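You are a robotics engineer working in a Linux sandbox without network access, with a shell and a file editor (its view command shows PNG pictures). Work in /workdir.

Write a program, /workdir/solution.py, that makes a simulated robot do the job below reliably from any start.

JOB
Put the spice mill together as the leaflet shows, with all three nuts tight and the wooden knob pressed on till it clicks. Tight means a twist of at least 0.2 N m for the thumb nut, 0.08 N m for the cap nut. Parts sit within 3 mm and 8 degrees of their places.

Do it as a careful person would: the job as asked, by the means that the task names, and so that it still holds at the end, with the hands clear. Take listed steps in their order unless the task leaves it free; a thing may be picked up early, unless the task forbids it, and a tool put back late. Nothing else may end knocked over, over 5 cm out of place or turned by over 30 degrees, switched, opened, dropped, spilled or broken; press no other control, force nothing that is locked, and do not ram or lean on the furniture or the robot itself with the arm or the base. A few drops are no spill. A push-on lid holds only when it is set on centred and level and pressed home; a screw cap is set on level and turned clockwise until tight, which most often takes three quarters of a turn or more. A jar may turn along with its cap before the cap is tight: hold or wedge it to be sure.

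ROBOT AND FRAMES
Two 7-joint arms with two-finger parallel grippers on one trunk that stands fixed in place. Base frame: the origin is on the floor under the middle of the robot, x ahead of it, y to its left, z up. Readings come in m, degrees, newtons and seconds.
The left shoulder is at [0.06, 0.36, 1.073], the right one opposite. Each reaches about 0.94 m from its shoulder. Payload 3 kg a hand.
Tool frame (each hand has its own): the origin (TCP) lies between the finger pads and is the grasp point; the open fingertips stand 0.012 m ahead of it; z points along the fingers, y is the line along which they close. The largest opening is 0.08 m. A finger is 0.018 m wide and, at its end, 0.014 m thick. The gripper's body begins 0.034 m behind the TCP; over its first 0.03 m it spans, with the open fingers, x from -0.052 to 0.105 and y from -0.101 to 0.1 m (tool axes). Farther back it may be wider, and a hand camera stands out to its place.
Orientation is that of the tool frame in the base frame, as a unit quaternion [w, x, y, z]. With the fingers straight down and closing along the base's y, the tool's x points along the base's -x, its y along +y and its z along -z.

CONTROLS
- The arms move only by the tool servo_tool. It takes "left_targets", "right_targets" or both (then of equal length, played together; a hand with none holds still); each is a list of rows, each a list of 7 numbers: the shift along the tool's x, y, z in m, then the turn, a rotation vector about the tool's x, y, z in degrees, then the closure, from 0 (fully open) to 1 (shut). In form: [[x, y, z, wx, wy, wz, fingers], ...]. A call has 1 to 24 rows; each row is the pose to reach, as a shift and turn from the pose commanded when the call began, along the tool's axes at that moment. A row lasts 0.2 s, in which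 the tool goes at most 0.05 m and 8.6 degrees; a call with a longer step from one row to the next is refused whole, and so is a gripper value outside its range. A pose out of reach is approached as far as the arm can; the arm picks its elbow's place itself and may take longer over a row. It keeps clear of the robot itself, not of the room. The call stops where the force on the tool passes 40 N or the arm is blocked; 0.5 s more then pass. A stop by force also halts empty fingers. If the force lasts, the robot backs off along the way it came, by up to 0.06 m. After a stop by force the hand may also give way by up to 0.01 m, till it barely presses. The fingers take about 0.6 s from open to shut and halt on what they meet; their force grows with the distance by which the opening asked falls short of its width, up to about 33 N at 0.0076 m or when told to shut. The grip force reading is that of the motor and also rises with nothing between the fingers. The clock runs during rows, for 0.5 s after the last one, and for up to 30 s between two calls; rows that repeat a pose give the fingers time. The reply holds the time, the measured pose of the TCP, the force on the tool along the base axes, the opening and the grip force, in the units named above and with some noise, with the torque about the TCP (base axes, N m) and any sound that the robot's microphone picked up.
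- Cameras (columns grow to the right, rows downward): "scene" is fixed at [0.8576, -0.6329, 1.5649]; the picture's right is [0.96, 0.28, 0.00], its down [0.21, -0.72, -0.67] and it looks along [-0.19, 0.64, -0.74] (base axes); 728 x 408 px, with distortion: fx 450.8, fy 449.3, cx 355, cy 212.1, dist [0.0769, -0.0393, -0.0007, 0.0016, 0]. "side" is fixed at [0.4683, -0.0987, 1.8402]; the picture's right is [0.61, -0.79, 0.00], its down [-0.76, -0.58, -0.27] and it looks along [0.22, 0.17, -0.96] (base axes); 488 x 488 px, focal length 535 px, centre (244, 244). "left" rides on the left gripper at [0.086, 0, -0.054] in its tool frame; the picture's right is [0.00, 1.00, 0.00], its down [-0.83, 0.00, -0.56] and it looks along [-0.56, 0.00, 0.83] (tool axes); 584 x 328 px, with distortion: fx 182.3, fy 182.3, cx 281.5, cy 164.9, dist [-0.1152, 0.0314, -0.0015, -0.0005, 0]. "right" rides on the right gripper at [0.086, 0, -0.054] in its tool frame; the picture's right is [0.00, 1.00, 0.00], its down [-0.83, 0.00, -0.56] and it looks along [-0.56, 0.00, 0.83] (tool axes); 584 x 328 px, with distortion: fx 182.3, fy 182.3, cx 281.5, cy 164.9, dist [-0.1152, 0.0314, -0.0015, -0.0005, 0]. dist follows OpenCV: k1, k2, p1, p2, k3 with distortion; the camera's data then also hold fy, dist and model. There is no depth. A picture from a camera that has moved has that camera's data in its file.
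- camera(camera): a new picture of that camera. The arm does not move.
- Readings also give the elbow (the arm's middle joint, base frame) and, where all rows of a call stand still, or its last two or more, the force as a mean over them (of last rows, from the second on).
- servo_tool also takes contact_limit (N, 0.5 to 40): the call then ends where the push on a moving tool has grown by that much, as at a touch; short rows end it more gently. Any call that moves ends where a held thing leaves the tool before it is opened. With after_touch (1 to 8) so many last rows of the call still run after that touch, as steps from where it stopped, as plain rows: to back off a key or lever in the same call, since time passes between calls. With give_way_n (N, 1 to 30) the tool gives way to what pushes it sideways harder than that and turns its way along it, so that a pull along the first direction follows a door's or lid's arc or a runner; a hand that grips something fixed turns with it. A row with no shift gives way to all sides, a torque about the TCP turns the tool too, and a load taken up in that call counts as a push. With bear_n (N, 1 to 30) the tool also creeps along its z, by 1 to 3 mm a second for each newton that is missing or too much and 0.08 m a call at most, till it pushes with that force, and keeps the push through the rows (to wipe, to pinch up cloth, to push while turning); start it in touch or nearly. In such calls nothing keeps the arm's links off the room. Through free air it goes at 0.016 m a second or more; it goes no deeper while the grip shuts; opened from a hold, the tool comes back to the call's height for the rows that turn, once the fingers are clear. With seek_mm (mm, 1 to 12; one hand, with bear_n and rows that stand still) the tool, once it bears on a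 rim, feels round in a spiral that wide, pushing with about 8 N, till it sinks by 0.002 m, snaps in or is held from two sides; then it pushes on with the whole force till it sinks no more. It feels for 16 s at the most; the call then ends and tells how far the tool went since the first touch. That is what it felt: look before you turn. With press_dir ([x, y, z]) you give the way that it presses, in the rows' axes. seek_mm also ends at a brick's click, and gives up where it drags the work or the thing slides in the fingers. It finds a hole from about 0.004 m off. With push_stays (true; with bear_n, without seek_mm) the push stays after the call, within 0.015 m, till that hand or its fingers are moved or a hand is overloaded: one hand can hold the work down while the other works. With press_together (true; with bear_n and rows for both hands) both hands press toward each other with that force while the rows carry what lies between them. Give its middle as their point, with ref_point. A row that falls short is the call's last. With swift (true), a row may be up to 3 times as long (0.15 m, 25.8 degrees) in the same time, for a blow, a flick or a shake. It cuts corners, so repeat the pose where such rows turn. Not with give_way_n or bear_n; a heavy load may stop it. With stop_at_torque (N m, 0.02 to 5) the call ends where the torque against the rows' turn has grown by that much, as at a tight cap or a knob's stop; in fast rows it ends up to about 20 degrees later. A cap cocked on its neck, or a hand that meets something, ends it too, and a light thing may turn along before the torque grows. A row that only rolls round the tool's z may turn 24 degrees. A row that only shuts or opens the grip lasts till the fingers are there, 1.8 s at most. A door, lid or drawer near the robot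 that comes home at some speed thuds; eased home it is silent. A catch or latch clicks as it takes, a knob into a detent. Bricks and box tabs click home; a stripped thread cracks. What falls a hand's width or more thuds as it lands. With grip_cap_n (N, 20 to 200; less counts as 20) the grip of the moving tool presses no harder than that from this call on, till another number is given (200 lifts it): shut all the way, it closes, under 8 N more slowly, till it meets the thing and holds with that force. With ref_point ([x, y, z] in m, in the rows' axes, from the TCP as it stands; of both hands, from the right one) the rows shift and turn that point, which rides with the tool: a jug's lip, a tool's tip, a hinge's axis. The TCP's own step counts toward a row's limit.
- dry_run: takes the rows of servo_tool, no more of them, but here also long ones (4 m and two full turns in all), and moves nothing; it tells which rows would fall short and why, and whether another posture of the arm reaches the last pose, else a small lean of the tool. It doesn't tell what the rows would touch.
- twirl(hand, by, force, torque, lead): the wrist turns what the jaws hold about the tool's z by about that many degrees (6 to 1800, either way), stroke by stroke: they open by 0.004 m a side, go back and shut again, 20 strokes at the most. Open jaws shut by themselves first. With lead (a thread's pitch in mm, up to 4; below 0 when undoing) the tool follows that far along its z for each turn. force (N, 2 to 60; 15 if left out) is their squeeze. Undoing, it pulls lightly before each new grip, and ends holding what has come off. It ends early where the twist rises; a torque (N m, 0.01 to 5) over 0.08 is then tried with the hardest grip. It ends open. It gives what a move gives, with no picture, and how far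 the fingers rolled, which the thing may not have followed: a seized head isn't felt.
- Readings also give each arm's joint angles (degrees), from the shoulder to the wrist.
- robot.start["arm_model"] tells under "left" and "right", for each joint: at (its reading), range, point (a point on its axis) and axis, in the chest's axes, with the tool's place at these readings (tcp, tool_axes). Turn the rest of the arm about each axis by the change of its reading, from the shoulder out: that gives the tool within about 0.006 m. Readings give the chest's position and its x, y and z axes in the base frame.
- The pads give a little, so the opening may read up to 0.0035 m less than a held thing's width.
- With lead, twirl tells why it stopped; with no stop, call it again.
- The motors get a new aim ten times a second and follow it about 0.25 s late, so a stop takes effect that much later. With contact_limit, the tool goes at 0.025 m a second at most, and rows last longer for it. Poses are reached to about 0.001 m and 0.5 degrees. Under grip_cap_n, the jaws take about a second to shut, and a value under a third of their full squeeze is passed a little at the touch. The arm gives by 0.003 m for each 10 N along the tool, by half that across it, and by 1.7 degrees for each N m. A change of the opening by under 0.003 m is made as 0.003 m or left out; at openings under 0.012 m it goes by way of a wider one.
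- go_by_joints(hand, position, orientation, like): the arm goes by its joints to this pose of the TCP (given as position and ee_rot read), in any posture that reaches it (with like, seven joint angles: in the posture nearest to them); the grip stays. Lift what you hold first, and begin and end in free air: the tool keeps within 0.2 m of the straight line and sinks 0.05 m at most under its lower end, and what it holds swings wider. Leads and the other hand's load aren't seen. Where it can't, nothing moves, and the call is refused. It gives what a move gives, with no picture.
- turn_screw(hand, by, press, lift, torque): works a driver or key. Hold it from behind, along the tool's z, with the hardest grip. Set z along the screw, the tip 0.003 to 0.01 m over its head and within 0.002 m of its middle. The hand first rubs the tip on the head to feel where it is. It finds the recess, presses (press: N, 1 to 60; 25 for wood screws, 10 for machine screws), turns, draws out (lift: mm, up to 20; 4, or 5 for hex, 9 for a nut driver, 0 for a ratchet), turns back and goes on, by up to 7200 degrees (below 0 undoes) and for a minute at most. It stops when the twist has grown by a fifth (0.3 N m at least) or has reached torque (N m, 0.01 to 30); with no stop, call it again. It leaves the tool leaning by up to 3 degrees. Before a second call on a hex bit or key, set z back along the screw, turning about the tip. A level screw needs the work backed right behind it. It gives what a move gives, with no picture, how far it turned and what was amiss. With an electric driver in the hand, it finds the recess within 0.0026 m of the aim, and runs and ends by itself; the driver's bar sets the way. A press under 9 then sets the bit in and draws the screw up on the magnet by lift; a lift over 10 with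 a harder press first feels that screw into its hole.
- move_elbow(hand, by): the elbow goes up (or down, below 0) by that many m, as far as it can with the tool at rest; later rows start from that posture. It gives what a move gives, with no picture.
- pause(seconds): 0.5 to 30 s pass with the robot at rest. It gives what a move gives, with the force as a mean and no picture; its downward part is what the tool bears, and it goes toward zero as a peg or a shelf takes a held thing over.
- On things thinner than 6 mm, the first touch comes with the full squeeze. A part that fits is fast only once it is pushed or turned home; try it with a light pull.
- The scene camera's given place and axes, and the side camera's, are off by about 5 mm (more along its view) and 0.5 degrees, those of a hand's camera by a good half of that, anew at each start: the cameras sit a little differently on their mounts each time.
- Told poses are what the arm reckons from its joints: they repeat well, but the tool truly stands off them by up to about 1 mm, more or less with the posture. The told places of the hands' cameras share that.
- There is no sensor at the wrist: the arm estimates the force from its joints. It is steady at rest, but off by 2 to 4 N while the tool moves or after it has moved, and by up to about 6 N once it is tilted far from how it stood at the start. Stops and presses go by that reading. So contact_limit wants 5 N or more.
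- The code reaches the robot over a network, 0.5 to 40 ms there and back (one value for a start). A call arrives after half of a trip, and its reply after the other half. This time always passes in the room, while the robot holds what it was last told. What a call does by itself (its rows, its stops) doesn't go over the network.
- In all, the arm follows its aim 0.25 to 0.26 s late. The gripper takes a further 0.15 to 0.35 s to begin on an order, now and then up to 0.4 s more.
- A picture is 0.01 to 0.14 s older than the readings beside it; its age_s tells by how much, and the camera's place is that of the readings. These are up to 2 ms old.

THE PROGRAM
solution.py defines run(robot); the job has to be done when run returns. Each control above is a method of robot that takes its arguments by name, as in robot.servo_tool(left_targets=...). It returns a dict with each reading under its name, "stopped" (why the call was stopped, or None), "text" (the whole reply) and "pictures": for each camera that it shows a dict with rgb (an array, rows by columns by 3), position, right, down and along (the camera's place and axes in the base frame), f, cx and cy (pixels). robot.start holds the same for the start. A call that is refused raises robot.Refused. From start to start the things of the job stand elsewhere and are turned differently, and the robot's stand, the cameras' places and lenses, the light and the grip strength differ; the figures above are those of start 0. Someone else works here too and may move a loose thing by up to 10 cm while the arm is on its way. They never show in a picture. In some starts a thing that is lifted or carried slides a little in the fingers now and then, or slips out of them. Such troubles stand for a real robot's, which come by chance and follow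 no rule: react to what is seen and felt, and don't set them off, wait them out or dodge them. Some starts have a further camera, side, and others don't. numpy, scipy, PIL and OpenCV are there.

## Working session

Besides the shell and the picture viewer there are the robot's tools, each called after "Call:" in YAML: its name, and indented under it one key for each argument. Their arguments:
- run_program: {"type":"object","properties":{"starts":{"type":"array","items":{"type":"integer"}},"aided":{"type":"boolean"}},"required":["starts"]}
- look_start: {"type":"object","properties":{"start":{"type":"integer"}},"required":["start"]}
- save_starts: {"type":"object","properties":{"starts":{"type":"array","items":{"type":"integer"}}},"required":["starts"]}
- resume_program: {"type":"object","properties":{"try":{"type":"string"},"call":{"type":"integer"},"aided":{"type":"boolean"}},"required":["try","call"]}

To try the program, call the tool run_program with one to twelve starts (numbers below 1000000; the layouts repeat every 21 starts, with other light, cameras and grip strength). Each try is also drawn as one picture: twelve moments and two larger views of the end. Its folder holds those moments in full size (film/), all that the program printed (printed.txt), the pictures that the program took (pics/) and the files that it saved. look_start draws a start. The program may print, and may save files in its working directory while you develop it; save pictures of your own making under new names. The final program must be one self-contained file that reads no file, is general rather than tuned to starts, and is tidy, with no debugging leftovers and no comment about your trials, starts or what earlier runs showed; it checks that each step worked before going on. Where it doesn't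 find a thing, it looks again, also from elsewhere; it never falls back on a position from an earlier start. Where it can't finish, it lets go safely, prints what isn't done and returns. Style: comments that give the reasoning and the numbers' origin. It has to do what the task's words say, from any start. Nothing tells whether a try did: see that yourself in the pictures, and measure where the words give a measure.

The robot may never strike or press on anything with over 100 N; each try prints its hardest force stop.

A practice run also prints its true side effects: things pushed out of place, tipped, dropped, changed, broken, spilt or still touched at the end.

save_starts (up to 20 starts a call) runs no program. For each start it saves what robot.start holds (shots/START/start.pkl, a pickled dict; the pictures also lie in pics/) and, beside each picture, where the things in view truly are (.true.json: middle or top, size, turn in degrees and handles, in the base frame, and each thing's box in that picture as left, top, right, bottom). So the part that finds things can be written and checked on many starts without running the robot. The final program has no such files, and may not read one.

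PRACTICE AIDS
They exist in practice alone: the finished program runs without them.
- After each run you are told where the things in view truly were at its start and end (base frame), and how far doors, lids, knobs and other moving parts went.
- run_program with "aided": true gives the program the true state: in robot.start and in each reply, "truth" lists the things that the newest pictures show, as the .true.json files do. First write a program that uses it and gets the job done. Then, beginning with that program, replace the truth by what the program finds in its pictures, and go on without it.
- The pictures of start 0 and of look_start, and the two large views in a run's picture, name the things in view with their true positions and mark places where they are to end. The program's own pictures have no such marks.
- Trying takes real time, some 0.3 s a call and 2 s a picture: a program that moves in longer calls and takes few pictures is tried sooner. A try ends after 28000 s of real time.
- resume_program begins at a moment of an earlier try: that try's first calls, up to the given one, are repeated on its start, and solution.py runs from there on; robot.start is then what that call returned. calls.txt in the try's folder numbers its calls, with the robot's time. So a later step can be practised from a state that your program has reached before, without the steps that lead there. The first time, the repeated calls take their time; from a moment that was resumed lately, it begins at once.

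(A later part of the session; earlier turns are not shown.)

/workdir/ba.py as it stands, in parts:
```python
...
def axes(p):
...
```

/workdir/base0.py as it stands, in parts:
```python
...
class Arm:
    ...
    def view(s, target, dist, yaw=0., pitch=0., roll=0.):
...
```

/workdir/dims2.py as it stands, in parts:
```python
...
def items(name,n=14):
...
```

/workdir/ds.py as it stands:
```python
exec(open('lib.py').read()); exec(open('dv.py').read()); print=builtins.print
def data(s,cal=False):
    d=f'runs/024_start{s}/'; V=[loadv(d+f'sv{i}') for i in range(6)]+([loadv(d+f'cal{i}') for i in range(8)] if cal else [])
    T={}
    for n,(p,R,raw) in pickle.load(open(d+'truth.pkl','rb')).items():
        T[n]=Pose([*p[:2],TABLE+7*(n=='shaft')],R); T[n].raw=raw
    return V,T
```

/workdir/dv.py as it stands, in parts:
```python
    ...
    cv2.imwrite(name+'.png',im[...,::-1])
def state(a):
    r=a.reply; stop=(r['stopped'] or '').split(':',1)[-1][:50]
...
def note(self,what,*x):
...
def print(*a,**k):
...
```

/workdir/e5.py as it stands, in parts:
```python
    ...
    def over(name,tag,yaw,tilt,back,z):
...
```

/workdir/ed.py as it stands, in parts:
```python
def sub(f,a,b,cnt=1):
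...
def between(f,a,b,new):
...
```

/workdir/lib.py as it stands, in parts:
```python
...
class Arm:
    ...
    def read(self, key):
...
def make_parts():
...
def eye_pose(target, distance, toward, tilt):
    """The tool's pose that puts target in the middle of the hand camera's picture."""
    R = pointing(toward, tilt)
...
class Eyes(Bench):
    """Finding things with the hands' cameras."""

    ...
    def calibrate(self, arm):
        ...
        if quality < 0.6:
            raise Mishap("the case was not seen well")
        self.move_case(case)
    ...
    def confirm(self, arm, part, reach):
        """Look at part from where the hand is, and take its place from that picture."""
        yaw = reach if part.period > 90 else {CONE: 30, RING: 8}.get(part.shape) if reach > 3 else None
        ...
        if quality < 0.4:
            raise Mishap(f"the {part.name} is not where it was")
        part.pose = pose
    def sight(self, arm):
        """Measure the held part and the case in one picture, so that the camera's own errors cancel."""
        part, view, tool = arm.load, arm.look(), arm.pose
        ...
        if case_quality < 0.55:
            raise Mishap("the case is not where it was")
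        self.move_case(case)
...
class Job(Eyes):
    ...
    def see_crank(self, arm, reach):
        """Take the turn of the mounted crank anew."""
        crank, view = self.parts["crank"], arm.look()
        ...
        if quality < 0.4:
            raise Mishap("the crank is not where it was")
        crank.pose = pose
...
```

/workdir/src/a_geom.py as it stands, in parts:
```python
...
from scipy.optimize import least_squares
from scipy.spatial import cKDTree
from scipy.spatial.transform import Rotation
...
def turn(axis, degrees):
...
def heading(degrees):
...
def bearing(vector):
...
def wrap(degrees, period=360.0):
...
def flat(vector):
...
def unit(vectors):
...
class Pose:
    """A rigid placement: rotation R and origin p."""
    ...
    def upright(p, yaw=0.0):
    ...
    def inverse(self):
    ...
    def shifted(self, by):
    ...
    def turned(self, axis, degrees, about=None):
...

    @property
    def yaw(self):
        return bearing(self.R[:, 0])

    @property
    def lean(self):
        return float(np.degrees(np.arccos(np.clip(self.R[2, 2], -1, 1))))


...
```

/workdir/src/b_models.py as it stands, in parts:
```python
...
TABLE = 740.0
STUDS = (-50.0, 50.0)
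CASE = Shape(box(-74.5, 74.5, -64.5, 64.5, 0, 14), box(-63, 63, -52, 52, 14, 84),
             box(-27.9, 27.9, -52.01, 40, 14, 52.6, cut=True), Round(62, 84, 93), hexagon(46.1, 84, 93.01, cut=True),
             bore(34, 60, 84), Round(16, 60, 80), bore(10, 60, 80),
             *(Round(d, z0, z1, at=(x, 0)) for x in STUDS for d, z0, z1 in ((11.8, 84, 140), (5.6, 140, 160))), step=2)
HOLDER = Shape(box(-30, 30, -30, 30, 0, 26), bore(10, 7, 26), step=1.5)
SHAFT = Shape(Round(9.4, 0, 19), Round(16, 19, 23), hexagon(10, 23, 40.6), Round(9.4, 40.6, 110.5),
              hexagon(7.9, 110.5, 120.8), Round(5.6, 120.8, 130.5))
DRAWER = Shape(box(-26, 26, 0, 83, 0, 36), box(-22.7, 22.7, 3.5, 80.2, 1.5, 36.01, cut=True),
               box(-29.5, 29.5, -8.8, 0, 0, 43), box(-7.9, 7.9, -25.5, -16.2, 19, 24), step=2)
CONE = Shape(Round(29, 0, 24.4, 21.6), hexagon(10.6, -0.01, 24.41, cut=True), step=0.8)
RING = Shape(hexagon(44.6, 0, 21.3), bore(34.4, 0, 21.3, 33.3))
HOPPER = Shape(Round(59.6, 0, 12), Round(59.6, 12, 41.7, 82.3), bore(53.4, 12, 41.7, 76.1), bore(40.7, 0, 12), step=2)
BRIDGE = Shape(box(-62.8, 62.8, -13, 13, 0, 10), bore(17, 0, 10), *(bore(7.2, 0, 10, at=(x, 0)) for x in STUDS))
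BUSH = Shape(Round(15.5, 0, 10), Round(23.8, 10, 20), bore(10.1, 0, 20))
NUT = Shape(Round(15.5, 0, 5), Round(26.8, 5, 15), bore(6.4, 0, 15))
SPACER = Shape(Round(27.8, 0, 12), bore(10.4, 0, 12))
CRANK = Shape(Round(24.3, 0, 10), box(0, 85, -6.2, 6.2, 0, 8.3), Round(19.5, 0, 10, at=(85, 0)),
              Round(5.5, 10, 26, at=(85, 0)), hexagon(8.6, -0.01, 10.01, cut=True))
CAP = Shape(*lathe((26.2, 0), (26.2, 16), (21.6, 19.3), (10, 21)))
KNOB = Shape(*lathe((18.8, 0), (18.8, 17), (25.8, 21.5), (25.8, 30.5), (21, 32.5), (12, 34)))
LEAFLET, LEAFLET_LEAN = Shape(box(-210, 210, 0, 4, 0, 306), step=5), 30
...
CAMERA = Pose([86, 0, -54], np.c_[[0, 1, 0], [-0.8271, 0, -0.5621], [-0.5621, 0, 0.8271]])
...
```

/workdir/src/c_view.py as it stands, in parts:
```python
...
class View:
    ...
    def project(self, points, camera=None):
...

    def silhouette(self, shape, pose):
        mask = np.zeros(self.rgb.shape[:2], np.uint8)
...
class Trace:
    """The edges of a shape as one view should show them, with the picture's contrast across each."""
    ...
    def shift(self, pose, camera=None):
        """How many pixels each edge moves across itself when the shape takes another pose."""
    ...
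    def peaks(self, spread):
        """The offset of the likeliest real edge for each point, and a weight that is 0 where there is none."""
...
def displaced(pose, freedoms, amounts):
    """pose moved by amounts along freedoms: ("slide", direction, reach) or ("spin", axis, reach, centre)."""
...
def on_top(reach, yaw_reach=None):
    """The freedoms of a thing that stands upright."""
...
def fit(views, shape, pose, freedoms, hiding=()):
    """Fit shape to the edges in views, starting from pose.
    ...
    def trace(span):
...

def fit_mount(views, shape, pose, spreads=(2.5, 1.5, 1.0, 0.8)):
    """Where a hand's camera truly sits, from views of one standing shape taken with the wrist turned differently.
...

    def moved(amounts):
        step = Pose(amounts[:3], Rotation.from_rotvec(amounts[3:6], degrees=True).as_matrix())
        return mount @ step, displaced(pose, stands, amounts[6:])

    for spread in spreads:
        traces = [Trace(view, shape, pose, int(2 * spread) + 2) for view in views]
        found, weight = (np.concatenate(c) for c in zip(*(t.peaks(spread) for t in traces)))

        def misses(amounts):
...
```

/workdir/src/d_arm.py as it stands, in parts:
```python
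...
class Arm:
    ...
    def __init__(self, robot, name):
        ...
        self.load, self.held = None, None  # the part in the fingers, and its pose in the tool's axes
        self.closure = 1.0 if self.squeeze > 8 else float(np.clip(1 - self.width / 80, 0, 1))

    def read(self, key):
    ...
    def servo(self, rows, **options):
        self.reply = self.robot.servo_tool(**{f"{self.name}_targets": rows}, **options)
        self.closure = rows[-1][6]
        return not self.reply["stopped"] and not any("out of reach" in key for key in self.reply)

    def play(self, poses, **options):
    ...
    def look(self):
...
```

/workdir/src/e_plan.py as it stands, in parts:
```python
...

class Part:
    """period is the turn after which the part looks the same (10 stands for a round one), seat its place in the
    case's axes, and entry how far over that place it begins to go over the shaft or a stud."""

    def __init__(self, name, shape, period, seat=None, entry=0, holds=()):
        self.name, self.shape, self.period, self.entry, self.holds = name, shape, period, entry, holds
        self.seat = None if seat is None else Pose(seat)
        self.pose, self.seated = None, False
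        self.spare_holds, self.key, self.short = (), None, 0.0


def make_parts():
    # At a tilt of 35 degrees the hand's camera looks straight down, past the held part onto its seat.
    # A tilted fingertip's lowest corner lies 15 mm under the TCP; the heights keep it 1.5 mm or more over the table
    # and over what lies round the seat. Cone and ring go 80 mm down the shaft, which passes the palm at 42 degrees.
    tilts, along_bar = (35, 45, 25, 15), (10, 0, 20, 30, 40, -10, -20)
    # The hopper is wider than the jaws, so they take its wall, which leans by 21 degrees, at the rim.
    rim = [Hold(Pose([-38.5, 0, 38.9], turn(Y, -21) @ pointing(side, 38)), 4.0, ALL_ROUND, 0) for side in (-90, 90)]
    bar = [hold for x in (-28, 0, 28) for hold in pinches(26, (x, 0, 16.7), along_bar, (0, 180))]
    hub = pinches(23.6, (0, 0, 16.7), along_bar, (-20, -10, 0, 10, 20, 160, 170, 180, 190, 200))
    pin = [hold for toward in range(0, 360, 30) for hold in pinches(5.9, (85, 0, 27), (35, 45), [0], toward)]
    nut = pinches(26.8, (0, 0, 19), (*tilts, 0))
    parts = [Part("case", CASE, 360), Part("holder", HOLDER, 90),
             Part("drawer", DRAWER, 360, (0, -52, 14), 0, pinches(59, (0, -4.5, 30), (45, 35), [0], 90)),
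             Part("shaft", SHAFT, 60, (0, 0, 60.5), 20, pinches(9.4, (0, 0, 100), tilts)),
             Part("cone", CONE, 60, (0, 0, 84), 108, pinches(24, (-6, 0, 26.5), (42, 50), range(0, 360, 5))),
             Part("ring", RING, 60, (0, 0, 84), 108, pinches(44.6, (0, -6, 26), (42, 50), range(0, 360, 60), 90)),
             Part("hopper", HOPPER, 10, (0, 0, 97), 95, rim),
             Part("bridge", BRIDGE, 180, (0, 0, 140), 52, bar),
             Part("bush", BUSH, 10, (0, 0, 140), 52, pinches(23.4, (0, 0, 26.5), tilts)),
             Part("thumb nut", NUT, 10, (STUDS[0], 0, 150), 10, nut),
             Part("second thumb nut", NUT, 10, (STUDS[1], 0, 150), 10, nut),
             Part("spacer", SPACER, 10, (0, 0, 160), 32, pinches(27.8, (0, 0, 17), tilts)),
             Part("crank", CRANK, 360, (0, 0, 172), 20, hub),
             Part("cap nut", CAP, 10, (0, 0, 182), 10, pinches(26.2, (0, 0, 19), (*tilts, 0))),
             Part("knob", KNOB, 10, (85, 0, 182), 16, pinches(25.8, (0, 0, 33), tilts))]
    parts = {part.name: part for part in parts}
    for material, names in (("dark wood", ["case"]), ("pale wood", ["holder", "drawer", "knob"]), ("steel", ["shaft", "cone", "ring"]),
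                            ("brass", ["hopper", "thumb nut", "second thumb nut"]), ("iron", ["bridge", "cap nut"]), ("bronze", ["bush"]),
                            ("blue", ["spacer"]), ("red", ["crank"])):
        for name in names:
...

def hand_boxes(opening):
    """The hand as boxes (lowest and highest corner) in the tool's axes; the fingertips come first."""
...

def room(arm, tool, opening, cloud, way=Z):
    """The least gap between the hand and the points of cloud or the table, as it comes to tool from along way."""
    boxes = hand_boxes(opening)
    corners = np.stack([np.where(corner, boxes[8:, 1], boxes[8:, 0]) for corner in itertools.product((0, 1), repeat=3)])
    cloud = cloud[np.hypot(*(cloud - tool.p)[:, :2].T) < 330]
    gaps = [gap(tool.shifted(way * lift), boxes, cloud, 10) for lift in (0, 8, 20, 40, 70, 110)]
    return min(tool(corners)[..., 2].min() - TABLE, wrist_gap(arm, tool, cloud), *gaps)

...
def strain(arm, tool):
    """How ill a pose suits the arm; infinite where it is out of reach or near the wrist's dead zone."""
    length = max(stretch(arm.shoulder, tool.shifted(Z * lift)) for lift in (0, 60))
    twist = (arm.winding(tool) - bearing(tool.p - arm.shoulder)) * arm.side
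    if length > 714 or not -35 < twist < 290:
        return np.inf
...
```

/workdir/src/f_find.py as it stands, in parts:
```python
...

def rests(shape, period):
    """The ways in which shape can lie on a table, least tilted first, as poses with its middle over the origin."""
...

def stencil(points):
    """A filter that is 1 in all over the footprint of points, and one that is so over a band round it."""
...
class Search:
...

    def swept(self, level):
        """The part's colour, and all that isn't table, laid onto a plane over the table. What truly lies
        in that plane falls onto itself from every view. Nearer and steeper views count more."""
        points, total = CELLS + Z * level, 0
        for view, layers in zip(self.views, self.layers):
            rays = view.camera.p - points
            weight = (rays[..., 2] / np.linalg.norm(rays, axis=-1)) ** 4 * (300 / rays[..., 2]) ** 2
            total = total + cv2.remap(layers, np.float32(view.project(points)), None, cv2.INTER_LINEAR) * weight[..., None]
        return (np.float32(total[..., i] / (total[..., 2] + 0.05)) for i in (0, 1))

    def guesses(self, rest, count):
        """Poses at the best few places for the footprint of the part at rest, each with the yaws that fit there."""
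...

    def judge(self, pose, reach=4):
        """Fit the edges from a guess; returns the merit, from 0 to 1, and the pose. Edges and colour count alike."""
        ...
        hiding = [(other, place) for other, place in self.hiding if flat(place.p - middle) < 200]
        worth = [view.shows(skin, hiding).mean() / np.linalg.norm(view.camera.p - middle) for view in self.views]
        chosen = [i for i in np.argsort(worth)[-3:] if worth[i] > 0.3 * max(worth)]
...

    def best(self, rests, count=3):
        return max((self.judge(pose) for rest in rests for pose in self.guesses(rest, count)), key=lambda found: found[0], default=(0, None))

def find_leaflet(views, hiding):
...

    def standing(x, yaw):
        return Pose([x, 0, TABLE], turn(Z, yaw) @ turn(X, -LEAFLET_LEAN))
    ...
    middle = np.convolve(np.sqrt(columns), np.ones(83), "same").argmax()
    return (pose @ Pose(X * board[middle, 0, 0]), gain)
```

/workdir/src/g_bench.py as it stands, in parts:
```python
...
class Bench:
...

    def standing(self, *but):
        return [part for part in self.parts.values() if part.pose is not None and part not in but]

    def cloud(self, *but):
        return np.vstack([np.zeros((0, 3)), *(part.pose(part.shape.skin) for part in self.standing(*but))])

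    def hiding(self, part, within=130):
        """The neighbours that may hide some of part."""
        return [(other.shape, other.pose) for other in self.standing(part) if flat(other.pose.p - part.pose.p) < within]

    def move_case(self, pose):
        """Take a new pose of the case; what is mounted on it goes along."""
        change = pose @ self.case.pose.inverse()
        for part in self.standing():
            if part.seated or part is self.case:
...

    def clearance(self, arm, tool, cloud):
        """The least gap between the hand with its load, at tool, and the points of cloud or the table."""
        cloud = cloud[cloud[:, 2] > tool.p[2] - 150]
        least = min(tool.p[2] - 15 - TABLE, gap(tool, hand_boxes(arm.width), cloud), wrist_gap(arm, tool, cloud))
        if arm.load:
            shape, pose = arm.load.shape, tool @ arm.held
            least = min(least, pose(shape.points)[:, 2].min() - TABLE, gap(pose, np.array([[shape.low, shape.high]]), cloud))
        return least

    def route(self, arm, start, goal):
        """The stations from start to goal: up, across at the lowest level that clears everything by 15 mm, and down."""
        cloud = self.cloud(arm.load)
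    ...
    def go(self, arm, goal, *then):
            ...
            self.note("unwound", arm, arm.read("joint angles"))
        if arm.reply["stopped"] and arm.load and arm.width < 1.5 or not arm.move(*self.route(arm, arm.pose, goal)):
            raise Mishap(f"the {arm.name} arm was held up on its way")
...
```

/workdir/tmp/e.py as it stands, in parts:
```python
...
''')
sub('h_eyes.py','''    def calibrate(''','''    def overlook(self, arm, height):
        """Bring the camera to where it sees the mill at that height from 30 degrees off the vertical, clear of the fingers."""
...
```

```bash
cd /workdir; grep -h "sight cone" runs/02*/log.txt runs/02*/printed.txt | sed 's/|.* w=/w=/' | cut -c1-90; cat > tmp/c7.py <<'E'
exec(open('ds.py').read())
parts=make_parts()
def truemount(W,T):
    mount=W[0].told.inverse()@W[0].camera
    for spread in (3,2,1.5,1,0.8):
        tr=[(Trace(v,parts[n].shape,P,int(2*spread)+2,[(CASE,T['case'])] if n!='case' else []),P) for v in W for n,P in T.items() if n in parts and n not in('shaft',)]
        tr=[(t,P) for t,P in tr if len(t.points)>5]
        F,w=(np.concatenate(c) for c in zip(*(t.peaks(spread) for t,_ in tr)))
        mv=lambda a: mount@Pose(a[:3],Rotation.from_rotvec(a[3:],degrees=True).as_matrix())
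        b=least_squares(lambda a:w*(np.concatenate([t.shift(P,t.view.told@mv(a)) for t,P in tr])-F),np.zeros(6),loss='cauchy',f_scale=.5*spread); mount=mv(b.x)
        for v in W: v.camera=v.told@mount
    return mount
import sys
for s in map(int,sys.argv[1:]):
    V,T=data(s,True); o=[]
    for idx in ((6,7,8,9,0,1,2),(10,11,12,13,3,4,5)):
        W=[V[i] for i in idx]; C,_=fit(W[:4],CASE,T['case'],on_top(2,2))
        m,C,q=fit_mount(W,CASE,C,(4,2.5,1.5,1,.8)); d=m.inverse()@truemount(W,T)
        o.append(f"err {d.p.round(1)} {Rotation.from_matrix(d.R).as_rotvec(degrees=True).round(2)} q{q:.2f} case {(C.p-T['case'].p)[:2].round(1)} {C.yaw-T['case'].yaw:.1f}")
    print(s,*o,sep=' | ',flush=True)
E
python tmp/c7.py 0 2 5 & python tmp/c7.py 7 9 11; wait
```

```text
  #25 sight cone moved [0.1 0.1 0. ] 0.0 q 0.68 w=22.7
  #27 sight cone moved [ 0.  -0.1  0. ] 0.0 q 0.80 w=22.9
  #31 sight cone moved [ 0.3 -0.4  0. ] 0.0 q 0.72 w=23.0
  #34 sight cone moved [-0.4  0.5  0. ] 0.0 q 0.73 w=23.3
  #21 sight cone moved [-2.1  1.   0. ] 0.0 q 0.54 w=21.7
  #25 sight cone moved [-0.5 -0.   0. ] 0.0 q 0.76 w=23.2
  #32 sight cone moved [-0.2 -0.6  0. ] 0.0 q 0.78 w=22.7
  #23 sight cone moved [0.6 0.3 0. ] 0.0 q 0.63 w=23.0
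  #21 sight cone moved [ 0.  -0.5  0. ] 0.0 q 0.79 w=23.5
  #23 sight cone moved [-0.   0.6  0. ] 0.0 q 0.76 w=23.0
  #21 sight cone moved [-0.1  0.3  0. ] 0.0 q 0.67 w=23.0
  #29 sight cone moved [ 0.2 -0.2  0. ] 0.0 q 0.76 w=22.3
  #21 sight cone moved [ 0.  -0.5  0. ] 0.0 q 0.79 w=23.4
7 | err [0.9 2.3 0.8] [ 0.26 -0.03  0.05] q0.90 case [1.2 1.8] 0.1 | err [-0.2  0.6  0.6] [ 0.13  0.09 -0.02] q0.90 case [0.3 0.5] 0.0
0 | err [0.  1.9 0.8] [ 0.21 -0.03  0.02] q0.90 case [1.2 0.1] -0.0 | err [-0.4 -0.   0.6] [0.01 0.17 0.03] q0.92 case [-0.2  0.1] -0.0
2 | err [0.2 0.6 0.6] [ 0.11 -0.01 -0.05] q0.89 case [0.3 0.3] 0.4 | err [-1.  -0.7  0.8] [-0.03  0.1  -0.07] q0.87 case [-0.8 -1.6] 0.4
9 | err [0.5 0.8 1.2] [-0.01 -0.19  0.01] q0.88 case [ 1.1 -0.3] -0.4 | err [0.4 1.4 0.8] [ 0.35  0.06 -0.03] q0.90 case [0.1 1. ] -0.5
5 | err [0.5 0.1 0.5] [ 0.09  0.01 -0.18] q0.86 case [0.2 1.2] 0.0 | err [-0.7  1.1  0.3] [ 0.32  0.18 -0.17] q0.87 case [-0.5 -0.1] -0.0
11 | err [0.7 3.2 1.4] [ 0.21 -0.12  0.15] q0.90 case [2.2 0.9] 0.6 | err [-0.4  0.9  0.7] [0.15 0.13 0.16] q0.86 case [0.9 0.5] 0.6
```

```bash
cd /workdir; cp -r src src_v2; cat > e_.py <<'E'
from ed import *
# ---------------- parts
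between('e_plan.py','class Part:','def hand_boxes','''class Part:
    """One thing on the table. period is the turn after which it looks the same (10 stands for round) and seat
    its place in the case's axes. Counted from that place upward, it begins to go over the shaft or a stud
    at entry, can last catch on something at ledge, and is let go at short. girths tell where it can be pinched
    when it has fallen over: a point, the line of the pinch (None: across its axis) and the width there."""

    def __init__(self, name, shape, material, period, seat=None, entry=0, ledge=0, short=0, holds=(), girths=()):
        self.name, self.shape, self.material, self.period = name, shape, material, period
        self.seat = None if seat is None else Pose(seat)
        self.entry, self.ledge, self.short = entry, ledge, short
        self.holds, self.spare_holds, self.girths = holds, (), girths
        self.pose, self.taken_from = None, None
        self.seated, self.astray = False, False  # astray: it may have fallen over

    @property
    def tipped(self):
        return self.pose.lean > 12

    @cached_property
    def rests(self):
        """Ring, bridge and spacer are the same either way up."""
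        return [rest for rest in rests(self.shape, self.period) if rest.lean < 170 or self.shape not in (RING, BRIDGE, SPACER)]


def make_parts():
    """All things, the large and plainly coloured ones first: in this order they are looked for."""
    # At a tilt of 35 degrees the hand's camera looks straight down, past the held part onto its seat.
    # A tilted fingertip's lowest corner lies 15 mm under the TCP; the heights keep it 1.5 mm or more over the table
    # and over what lies round the seat. Cone and ring go 80 mm down the shaft, which passes the palm at 42 degrees.
    tilts, along_bar = (35, 45, 25, 15), (10, 0, 20, 30, 40, -10, -20)
    # The hopper is wider than the jaws, so they take its wall, which leans by 21 degrees, at the rim.
    rim = [Hold(Pose([-38.5, 0, 38.9], turn(Y, -21) @ pointing(side, 38)), 4.0, ALL_ROUND, 0) for side in (-90, 90)]
    bar = [hold for x in (-28, 0, 28) for hold in pinches(26, (x, 0, 16.7), along_bar, (0, 180))]
    hub = pinches(23.6, (0, 0, 16.7), along_bar, (-20, -10, 0, 10, 20, 160, 170, 180, 190, 200))

    def girths(level, width, height):
        return [((0, 0, level), None, width), ((0, 0, height / 2), Z, height)]

    def thumb_nut(name, stud):
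        return Part(name, NUT, "brass", 10, (stud, 0, 150), 10, 10, 6, pinches(26.8, (0, 0, 19), (*tilts, 0)), girths(10, 26.8, 15))

    parts = [Part("case", CASE, "dark wood", 360), Part("leaflet", LEAFLET, None, 360),
             Part("hopper", HOPPER, "brass", 10, (0, 0, 97), 95, 8, 0, rim, [((0, 0, 5), None, 60)]),
             Part("holder", HOLDER, "pale wood", 90),
             Part("shaft", SHAFT, "steel", 60, (0, 0, 60.5), 20, 20, 0, pinches(9.4, (0, 0, 100), tilts), [((0, 0, 98), None, 9.4)]),
             Part("drawer", DRAWER, "pale wood", 360, (0, -52, 14), 0, 0, 0, pinches(59, (0, -4.5, 30), (45, 35), [0], 90),
                  [((0, 41, 14), X, 52), ((0, 12, 24), X, 52), ((0, 81.5, 30), Y, 3.5)]),
             Part("bridge", BRIDGE, "iron", 180, (0, 0, 140), 52, 20, 0, bar),
             Part("crank", CRANK, "red", 360, (0, 0, 172), 20, 9, 0, hub, [((85, 0, 22), X, 5.5)]),
             Part("spacer", SPACER, "blue", 10, (0, 0, 160), 32, 11, 0, pinches(27.8, (0, 0, 17), tilts), girths(6, 27.8, 12)),
             Part("ring", RING, "steel", 60, (0, 0, 84), 108, 9, 0, pinches(44.6, (0, -6, 26), (42, 50), range(0, 360, 60), 90), [((0, 0, 10.6), None, 48)]),
             Part("bush", BUSH, "bronze", 10, (0, 0, 140), 52, 10, 0, pinches(23.4, (0, 0, 26.5), tilts), girths(15, 23.4, 20)),
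             thumb_nut("thumb nut", STUDS[0]), thumb_nut("second thumb nut", STUDS[1]),
             # The crank's far end gives by 10 mm under a light push, so the knob goes below its seat.
             Part("knob", KNOB, "pale wood", 10, (85, 0, 182), 16, 5, -5, pinches(25.8, (0, 0, 33), tilts), girths(26, 25.8, 34)),
             Part("cap nut", CAP, "iron", 10, (0, 0, 182), 10, 10, 6, pinches(26.2, (0, 0, 19), (*tilts, 0)), girths(8, 26.2, 21)),
             # Held low on its taper, the cone is let go on the shaft's hexagon and slides the rest of the way.
             Part("cone", CONE, "steel", 60, (0, 0, 84), 108, 17, 6, pinches(25.5, (-6, 0, 21), (42, 50), range(0, 360, 5)), girths(9, 26.5, 24.4))]
    parts = {part.name: part for part in parts}
    parts["crank"].spare_holds = [hold for toward in range(0, 360, 30) for hold in pinches(5.9, (85, 0, 27), (35, 45), [0], toward)]
    return parts


def fallen_holds(part):
    """The holds on a part that has fallen over. The pad's middle is at a girth or, near the table, its lowest corner."""
    holds, axis = [], part.pose.R[:, 2]
    for point, line, width in part.girths:
        if line is not None:
            lines = [part.pose.R @ line] * int(abs(part.pose.R[2] @ line) < 0.4)
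        else:
            lines = [np.cross(Z, axis)] if flat(axis) > 0.5 else [heading(angle) for angle in range(0, 180, 30)]
        # Beyond these tilts the camera or the housing opposite it meets the table.
        for across, side, tilt in itertools.product(lines, (-90, 90), (-30, -15, 0, 20, 35, 50)):
            R, corner = pointing(bearing(across) + side, tilt), np.array([-9 * np.sign(tilt), 0, 12])
            inward = np.array([0, 0, 4]) - corner
            on_pad = corner + inward * min(1, (part.pose(point)[2] - TABLE - 1.5) / (R @ inward)[2])
            holds.append(Hold(part.pose.inverse() @ Pose(part.pose(point) - R @ on_pad, R), width, [0], 0))
    return holds


''')
sub('e_plan.py','''    if length > 714 or not -35 < twist < 290:''','''    if length > 714 or not -35 < twist < 290 or tool.lean < 118 or abs(tool.R[2, 1]) > 0.5:''')
sub('e_plan.py','''infinite where it is out of reach or near the wrist's dead zone."""''','''infinite where it is out of reach, near the wrist's dead zone or too far from upright."""''')
sub('e_plan.py','''def room(arm, tool, opening, cloud, way=Z):
    """The least gap between the hand and the points of cloud or the table, as it comes to tool from along way."""
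    boxes = hand_boxes(opening)
    corners = np.stack([np.where(corner, boxes[8:, 1], boxes[8:, 0]) for corner in itertools.product((0, 1), repeat=3)])
''','''def headroom(tool, boxes):
    """How far the lowest corner of boxes, which stand at tool, is over the table."""
    return tool(np.stack([np.where(corner, boxes[:, 1], boxes[:, 0]) for corner in itertools.product((0, 1), repeat=3)]))[..., 2].min() - TABLE


def room(arm, tool, opening, cloud, way=Z):
    """The least gap between the hand and the points of cloud or the table, as it comes to tool from along way."""
    boxes = hand_boxes(opening)
''')
sub('e_plan.py','tool(corners)[..., 2].min() - TABLE, wrist','headroom(tool, boxes[8:]), wrist')
# rests belongs to geometry
s=open('src/f_find.py').read(); i=s.index('def rests('); j=s.index('def stencil(')
open('src/a_geom.py','a').write('\n\n'+s[i:j].rstrip()+'\n'); open('src/f_find.py','w').write(s[:i]+s[j:])
# ---------------- finder
between('f_find.py','    def swept(','    def guesses(','''    def swept(self, level):
        """The part's colour, and all that isn't table, laid onto a plane over the table.
        What truly lies in that plane falls onto itself from every view."""
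        points, total = cv2.resize(CELLS, None, fx=0.25, fy=0.25, interpolation=cv2.INTER_AREA) + Z * level, 0
        for view, layers in zip(self.views, self.layers):
            pixels, weight = (cv2.resize(np.float32(coarse), CELLS.shape[1::-1]) for coarse in (view.project(points), view.worth(points)))
            total = total + cv2.remap(layers, pixels, None, cv2.INTER_LINEAR) * weight[..., None]
        return (total[..., i] / (total[..., 2] + 0.05) for i in (0, 1))

''')
sub('c_view.py','''    def silhouette(''','''    def worth(self, points):
        """Near and steep views tell most about things on the table; 1 is straight down from 300 mm."""
        rays = self.camera.p - points
        return (300 * rays[..., 2] / (rays ** 2).sum(-1)) ** 2

    def silhouette(''')
between('f_find.py','    def guesses(','    def judge(','''    def guesses(self, rest, near):
        """Poses at the three best places for the footprint of the part at rest, each with the yaws that fit there."""
        skin = rest(self.part.shape.skin)
        colour, clutter = self.swept(np.percentile(skin[:, 2], 70))
        yaws = np.arange(0, self.part.period if rest.lean < 1 or rest.lean > 179 else 360, 10 if np.ptp(skin) > 60 else 15)
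        scores = np.array([cv2.filter2D(colour, -1, inside) - 0.4 * cv2.filter2D(colour + clutter, -1, band)
                           for inside, band in (stencil(skin @ turn(Z, yaw).T) for yaw in yaws)])
        best = scores.max(0) * (1 if near is None else np.hypot(*(CELLS - near)[..., :2].T).T < 50)
        peaks = np.argwhere((best == maximum_filter(best, 13)) & (best > max(0.03, 0.6 * best.max())))
        for i, j in sorted(peaks, key=lambda peak: -best[tuple(peak)])[:3]:
            window = np.s_[max(i - 5, 0):i + 6, max(j - 5, 0):j + 6]
            for yaw, score in zip(yaws, scores):
                if score[window].max() > 0.85 * best[i, j]:
                    yield Pose.upright(CELLS[window].reshape(-1, 3)[score[window].argmax()], yaw) @ rest

''')
sub('f_find.py','mean() / np.linalg.norm(view.camera.p - middle) for','mean() * view.worth(middle) for')
sub('f_find.py','''    def best(self, rests, count=3):
        return max((self.judge(pose) for rest in rests for pose in self.guesses(rest, count)), key=lambda found: found[0], default=(0, None))''',
'''    def best(self, rests, near=None):
        return max((self.judge(pose) for rest in rests for pose in self.guesses(rest, near)), key=lambda found: found[0], default=(0, None))''')
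sub('f_find.py','''    return (pose @ Pose(X * board[middle, 0, 0]), gain)''','''    return pose @ Pose(X * board[middle, 0, 0]) if gain > 2 else None''')
# ---------------- arm
sub('d_arm.py','''        self.closure = 1.0 if self.squeeze > 8 else float(np.clip(1 - self.width / 80, 0, 1))
''','''        self.closure, self.heard = float(np.clip(1 - self.width / 80, 0, 1)), ""
''')
sub('d_arm.py','''        self.closure = rows[-1][6]
''','''        self.closure = rows[-1][6]
        self.heard += str(self.reply.get("heard", ""))
''')
sub('d_arm.py','''    @property
    def squeeze(self):
        return self.read("grasp_force")

    @property
    def force(self):
        return np.array(self.reply.get(f"{self.name}_mean force", self.read("wrist_force")))
''','''    @property
    def empty(self):
        """Whether the jaws have shut on nothing; the thinnest hold, the hopper's wall, reads about 3 mm."""
        return self.width < 1.5
''')
sub('dv.py','def state(a):','''Arm.squeeze=property(lambda a:a.read("grasp_force")); Arm.force=property(lambda a:np.array(a.reply.get(f"{a.name}_mean force",a.read("wrist_force"))))
def state(a):''')
# ---------------- bench
between('g_bench.py','    def standing(','    def move_case(','''    def standing(self, *but):
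        return [part for part in self.parts.values() if part.pose is not None and part not in but]

    def loose(self, *but):
        return [part for part in self.standing(*but) if part.holds and not part.seated]

    def cloud(self, *but):
        return np.vstack([np.zeros((0, 3)), *(part.pose(part.shape.skin) for part in self.standing(*but))])

    def hiding(self, part, within=np.inf):
        """The neighbours that may hide some of part."""
        return [(other.shape, other.pose) for other in self.standing(part) if within == np.inf or flat(other.pose.p - part.pose.p) < within]

''')
between('g_bench.py','    def clearance(','    def route(','''    def clearance(self, arm, tool, cloud):
        """The least gap between the hand with its load, at tool, and the points of cloud. A loose part
        may have been moved meanwhile, so the table counts as 30 mm higher."""
        cloud, boxes = cloud[cloud[:, 2] > tool.p[2] - 150], hand_boxes(arm.width)
        least = min(headroom(tool, boxes) - 30, gap(tool, boxes, cloud), wrist_gap(arm, tool, cloud))
        if arm.load:
            shape, pose = arm.load.shape, tool @ arm.held
            least = min(least, pose(shape.points)[:, 2].min() - TABLE - 30, gap(pose, np.array([[shape.low, shape.high]]), cloud))
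        return least

''')
sub('g_bench.py','arm.reply["stopped"] and arm.load and arm.width < 1.5 or','arm.load and arm.empty or')
E
python e_.py
cat > src/h_eyes.py <<'E'


def eye_pose(target, distance, toward, tilt):
    """The tool's pose that puts target in the middle of the hand camera's picture."""
    R = pointing(toward, tilt)
    return Pose(target - R @ (CAMERA.p + CAMERA.R[:, 2] * distance), R)


class Eyes(Bench):
    """Finding things with the hands' cameras."""

    # A thing that is there has a merit of 0.6 to 0.9, a chance likeness one of 0.35 at most.
    FOUND = 0.45

    def __init__(self, robot):
        super().__init__(robot)
        self.calibrated, self.ground = False, None  # ground: where things have stood, so that there is table for sure
        self.setbacks = 0  # the failed attempts at the step in hand

    def view_from(self, arm, pose):
        """A picture from pose, or from as near it as reach and room allow."""
        cloud = self.cloud(arm.load)
        while stretch(arm.shoulder, pose) > 700 or self.clearance(arm, pose, cloud) < 15:
            pose = pose.shifted(-5 * heading(bearing(pose.p - arm.shoulder)) if stretch(arm.shoulder, pose) > 700 else Z * 5)
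        self.travel(arm, pose)
        return arm.look()

    def sweep(self, arm):
        """Six views of the arm's half of the table from 300 mm over it. Each setback shifts them, to see round what hid a thing."""
        aside = (0, 45, -45)[self.setbacks % 3]
        ys = [55 + arm.side * out + aside for out in (350, 205, 60)]
        arm.fingers(80)
        return [self.view_from(arm, Pose([x, y, 975], pointing(0, tilt))) for x, tilt, row in ((676, 20, ys), (780, 35, ys[::-1])) for y in row]

    def calibrate(self, arm, sweep):
        """Find how the arm's camera truly sits on its mount. Four views of the case with the wrist turned
        differently tell its shift; those of the sweep, which have the case off to one side, tell its roll."""
        case, out = self.case.pose, bearing(self.case.pose.p - arm.shoulder)
        views = [self.view_from(arm, eye_pose(case([0, 0, 100]), distance, out + twist * arm.side, tilt))
                 for twist, tilt, distance in ((0, 45, 200), (0, 20, 220), (90, 0, 210), (180, 0, 210))]
        for view in views:
            view.camera = view.told
        # Each view alone finds the case off by the camera's shift, turned as the camera was.
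        seen = [fit([view], CASE, case, [*on_top(10), ("slide", Z, 10)])[0].p for view in views]
        solution = np.linalg.lstsq(np.vstack([np.c_[np.eye(3, 2), -view.told.R] for view in views]), np.concatenate(seen - Z * TABLE), rcond=None)[0]
        _, case, _ = fit_mount(views, Pose(solution[2:]), CASE, Pose([*solution[:2], TABLE], case.R), (2.5, 1.5, 1.0))
        arm.mount, case, quality = fit_mount(views + sweep, _, CASE, case, (4, 2.5, 1.5, 1.0, 0.8))
        self.note("mount", arm, case, quality)
        if quality < 0.6:
            raise Mishap("the case was not seen well")
        self.move_case(case)
        return views

    def find_case(self, views):
        search = Search(views, self.case, [(part.shape, part.pose) for part in self.standing() if part.shape is LEAFLET])
        merit, pose = search.judge(self.case.pose) if self.calibrated else (0, None)
        if merit < self.FOUND:
            merit, pose = search.best(self.case.rests[:1])
        self.note("found", self.case, merit, pose)
        if merit < 0.3:
            raise Mishap("the case was not found")
        # From above it looks the same both ways round; the drawer's slot is on the side that can be worked from.
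        pose = pose.turned(Z, 180 * (pose.R[0, 1] < 0))
        self.case.pose = self.case.pose or pose
        self.move_case(pose)

    def examine(self, part, near):
        """Find out how part lies, from three close views of the place near."""
        arm = min(self.arms, key=lambda arm: flat(near - arm.shoulder) + 60 * (arm not in self.working))
        out, spot = bearing(near - arm.shoulder), np.array([*near[:2], TABLE])
        arm.fingers(80)
        views = [self.view_from(arm, eye_pose(spot + heading(out + way) * 55, 160, out, 38)) for way in (180, 75, -75)]
        merit, pose = Search(views, part, self.hiding(part)).best(part.rests, spot)
        self.note("examined", part, merit, pose, views)
        part.pose, part.astray = (pose, False) if merit > self.FOUND else (None, True)

    def find(self, views, part):
        """Look for part all over the table. What may have fallen over, or is in doubt, gets a closer look."""
        search = Search(views, part, self.hiding(part))
        merit, pose = (0, None) if part.astray or part.shape is SHAFT else search.best(part.rests[:1])
        if merit > self.FOUND + 0.1:
            part.pose = pose
        else:
            merit, pose = search.best(part.rests)
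            if merit > 0.2:
                self.examine(part, pose(part.shape.middle))
        self.note("found", part, merit, part.pose)

    def survey(self):
        """Look over the whole table, and take the place of everything that isn't mounted anew."""
        sweeps = {arm: self.sweep(arm) for arm in self.arms[::-1]}
        views = [view for sweep in sweeps.values() for view in sweep]
        self.note("survey", views)
        self.find_case(views)
        if not self.calibrated:
            ahead = [self.calibrate(arm, sweeps[arm])[0] for arm in self.arms]
            self.parts["leaflet"].pose = find_leaflet(ahead + [view for sweep in sweeps.values() for view in sweep[3:]], [(CASE, self.case.pose)])
            self.calibrated = True
        wanted = [part for part in self.parts.values() if part.material and part is not self.case and not part.seated]
        for part in wanted:
            if part.pose is not None and not self.over_seat(part):
                merit, pose = Search(views, part, self.hiding(part)).judge(part.pose)
                part.pose = pose if merit > self.FOUND else None
        # What is astray comes last, when all else is accounted for.
        for part in sorted(wanted, key=lambda part: part.astray):
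            if part.pose is None and part.shape is SHAFT and self.parts["holder"].pose is not None:
                standing = self.parts["holder"].pose.shifted(Z * 7)
                merit, pose = Search(views, part, self.hiding(part)).judge(standing)
                self.note("found", part, merit, pose)
                part.pose = standing if merit > 0.3 else None
            if part.pose is None:
                self.find(views, part)
        self.ground = self.ground or Delaunay(self.cloud(self.parts["leaflet"])[::20, :2])

    def confirm(self, arm, part, reach):
        """Look at part from where the hand is, and take its place from that picture."""
        yaw = reach if part.period > 90 or part.tipped else {CONE: 30, RING: 8}.get(part.shape) if reach > 3 else None
        view, middle = arm.look(), part.pose(part.shape.middle)
        guesses = [part.pose] + [part.pose.turned(Z, 180, part.pose([41.5, 0, 0]))] * (part.shape is CRANK and reach > 3 and not part.tipped)
        pose, quality = max((fit([view], part.shape, guess, on_top(reach) + [("spin", Z, yaw, middle)] * (yaw is not None), self.hiding(part, 130))
                             for guess in guesses), key=lambda found: found[1])
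        self.note("confirm", view, part, pose, quality)
        # After a setback the part has just been found again, so a poor view of it is believed sooner.
        if quality < max(0.5 - 0.06 * self.setbacks, 0.3):
            raise Mishap(f"the {part.name} is not where it was")
        part.pose = pose

    def see_case(self, view, reach=3, hiding=()):
        """Take the case's place anew, as this view has it."""
        case, quality = fit([view], CASE, self.case.pose, on_top(reach, reach / 2), [*hiding, *self.hiding(self.case, 100)])
        self.note("case", case.p - self.case.pose.p, case.yaw - self.case.pose.yaw, quality)
        if quality < 0.55:
            raise Mishap("the case is not where it was")
        self.move_case(case)
        return view

    def sight(self, arm):
        """Measure the held part and the case in one picture, so that the camera's own errors cancel."""
        part, view, tool = arm.load, arm.look(), arm.pose
        pads = unit(tool.R[:, 1] * [1, 1, 0])
        freedoms = [("slide", np.cross(pads, Z), 3), ("slide", pads, 1)] + [("spin", Z, 2)] * (part.shape in (CRANK, BRIDGE, DRAWER))
        pose, quality = fit([view], part.shape, tool @ arm.held, freedoms)
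        # Its height shows only in its size, so a slide in the fingers is believed only where it fits clearly better.
        slid, slid_quality = fit([view], part.shape, (tool @ arm.held).shifted(-Z * 3), [*freedoms, ("slide", Z, 6)])
        self.note("sight", view, arm, pose, quality, slid, slid_quality)
        if slid.p[2] < pose.p[2] - 3 and slid_quality > quality + 0.12:
            pose, quality = slid, slid_quality
        arm.held = tool.inverse() @ pose
        if quality < 0.3:
            raise Mishap(f"the {part.name} sits askew in the fingers")
        self.see_case(view, 4, [(part.shape, pose)])

    def overlook(self, arm, height):
        """A view of the mill at that height, from 30 degrees off the vertical and clear of the fingers."""
        out = bearing(self.case.pose.p - arm.shoulder) + (10 + 15 * (self.setbacks % 2)) * arm.side
        return self.view_from(arm, eye_pose(self.case.pose([0, 0, max(height, 110)]) - heading(out) * 70, 170, out, 45))

    def seat_of(self, part):
        """Where part belongs, in the case's axes. Cone and crank are keyed to the shaft, and the knob goes with the crank."""
        if part.shape is KNOB and self.parts["crank"].seated:
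            return self.case.pose.inverse() @ self.parts["crank"].pose @ Pose([85, 0, 10])
        if part.shape in (CONE, CRANK) and self.parts["shaft"].seated:
            return part.seat.turned(Z, wrap(self.parts["shaft"].pose.yaw - self.case.pose.yaw, 60))
        return part.seat

    def over_seat(self, part):
        return part.entry > 0 and flat(part.pose.p - self.case.pose(self.seat_of(part).p)) < 10 and part.pose.p[2] > TABLE + 50

    def inspect(self, arm, part):
        """See how high part, let go over its seat, has come to rest; it counts as seated, as caught higher up, or as astray."""
        view = self.see_case(self.overlook(arm, part.seat.p[2]))
        # A nut stays on the start of its thread until it is turned.
        rest = Pose.upright(self.case.pose(self.seat_of(part).p + Z * 6 * (part.shape in (NUT, CAP))), part.pose.yaw)
        start, freedoms = rest.shifted(Z * 6), [("slide", Z, 14)]
        if part.shape is CRANK:  # without the cap nut its far end droops by up to 13 degrees
            start, freedoms = start.turned(rest.R[:, 1], 7), [*freedoms, ("spin", rest.R[:, 1], 7), ("spin", Z, 4)]
        pose, quality = fit([view], part.shape, start, freedoms, self.hiding(part, 130))
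        high = pose.p[2] - rest.p[2]
        self.note("inspect", view, part, pose, high, quality)
        part.seated, part.astray = quality > 0.35 and high < 4, quality <= 0.35
        part.pose = None if part.astray else Pose.upright(rest.p + Z * high * (not part.seated), pose.yaw)

    def see_crank(self, view, reach):
        """Take the turn of the mounted crank anew."""
        crank, knob = self.parts["crank"], self.parts["knob"]
        hiding = [(part.shape, part.pose) for part in self.standing(crank) if part.seated and part.pose.p[2] > crank.pose.p[2]]
        pose, quality = fit([view], CRANK, crank.pose, [("spin", Z, reach), ("spin", crank.pose.R[:, 1], 2)], hiding)
        self.note("confirm", view, crank, pose, quality)
        if quality < 0.4:
            raise Mishap("the crank is not where it was")
        crank.pose = Pose.upright(pose.p, pose.yaw)
        if knob.seated:
            knob.pose = self.case.pose @ self.seat_of(knob)
E
python - <<'E'
from ed import *
sub('h_eyes.py','''        _, case, _ = fit_mount(views, Pose(solution[2:])''','''        mount, case, _ = fit_mount(views, Pose(solution[2:])''')
sub('h_eyes.py','fit_mount(views + sweep, _, CASE','fit_mount(views + sweep, mount, CASE')
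sub('a_geom.py','import cKDTree','import Delaunay, cKDTree')
between('c_view.py','def fit_mount(','    def moved(','''def fit_mount(views, mount, shape, pose, spreads):
    """Where a hand's camera truly sits, from views of one standing shape; edges are sought within each of spreads in turn.

    Returns the mount (the true camera in the told camera's axes), the shape's pose and the share of edges found.
    """
    for view in views:
        view.camera = view.told @ mount

''')
sub('c_view.py','displaced(pose, stands, amounts[6:])','displaced(pose, on_top(0, 0), amounts[6:])')
sub('c_view.py','''        traces = [Trace(view, shape, pose, int(2 * spread) + 2) for view in views]
''','''        traces = [Trace(view, shape, pose, int(2 * spread) + 2) for view in views]
        traces = [trace for trace in traces if len(trace.points) > 5]
''')
E
```

```text
(no output)
```

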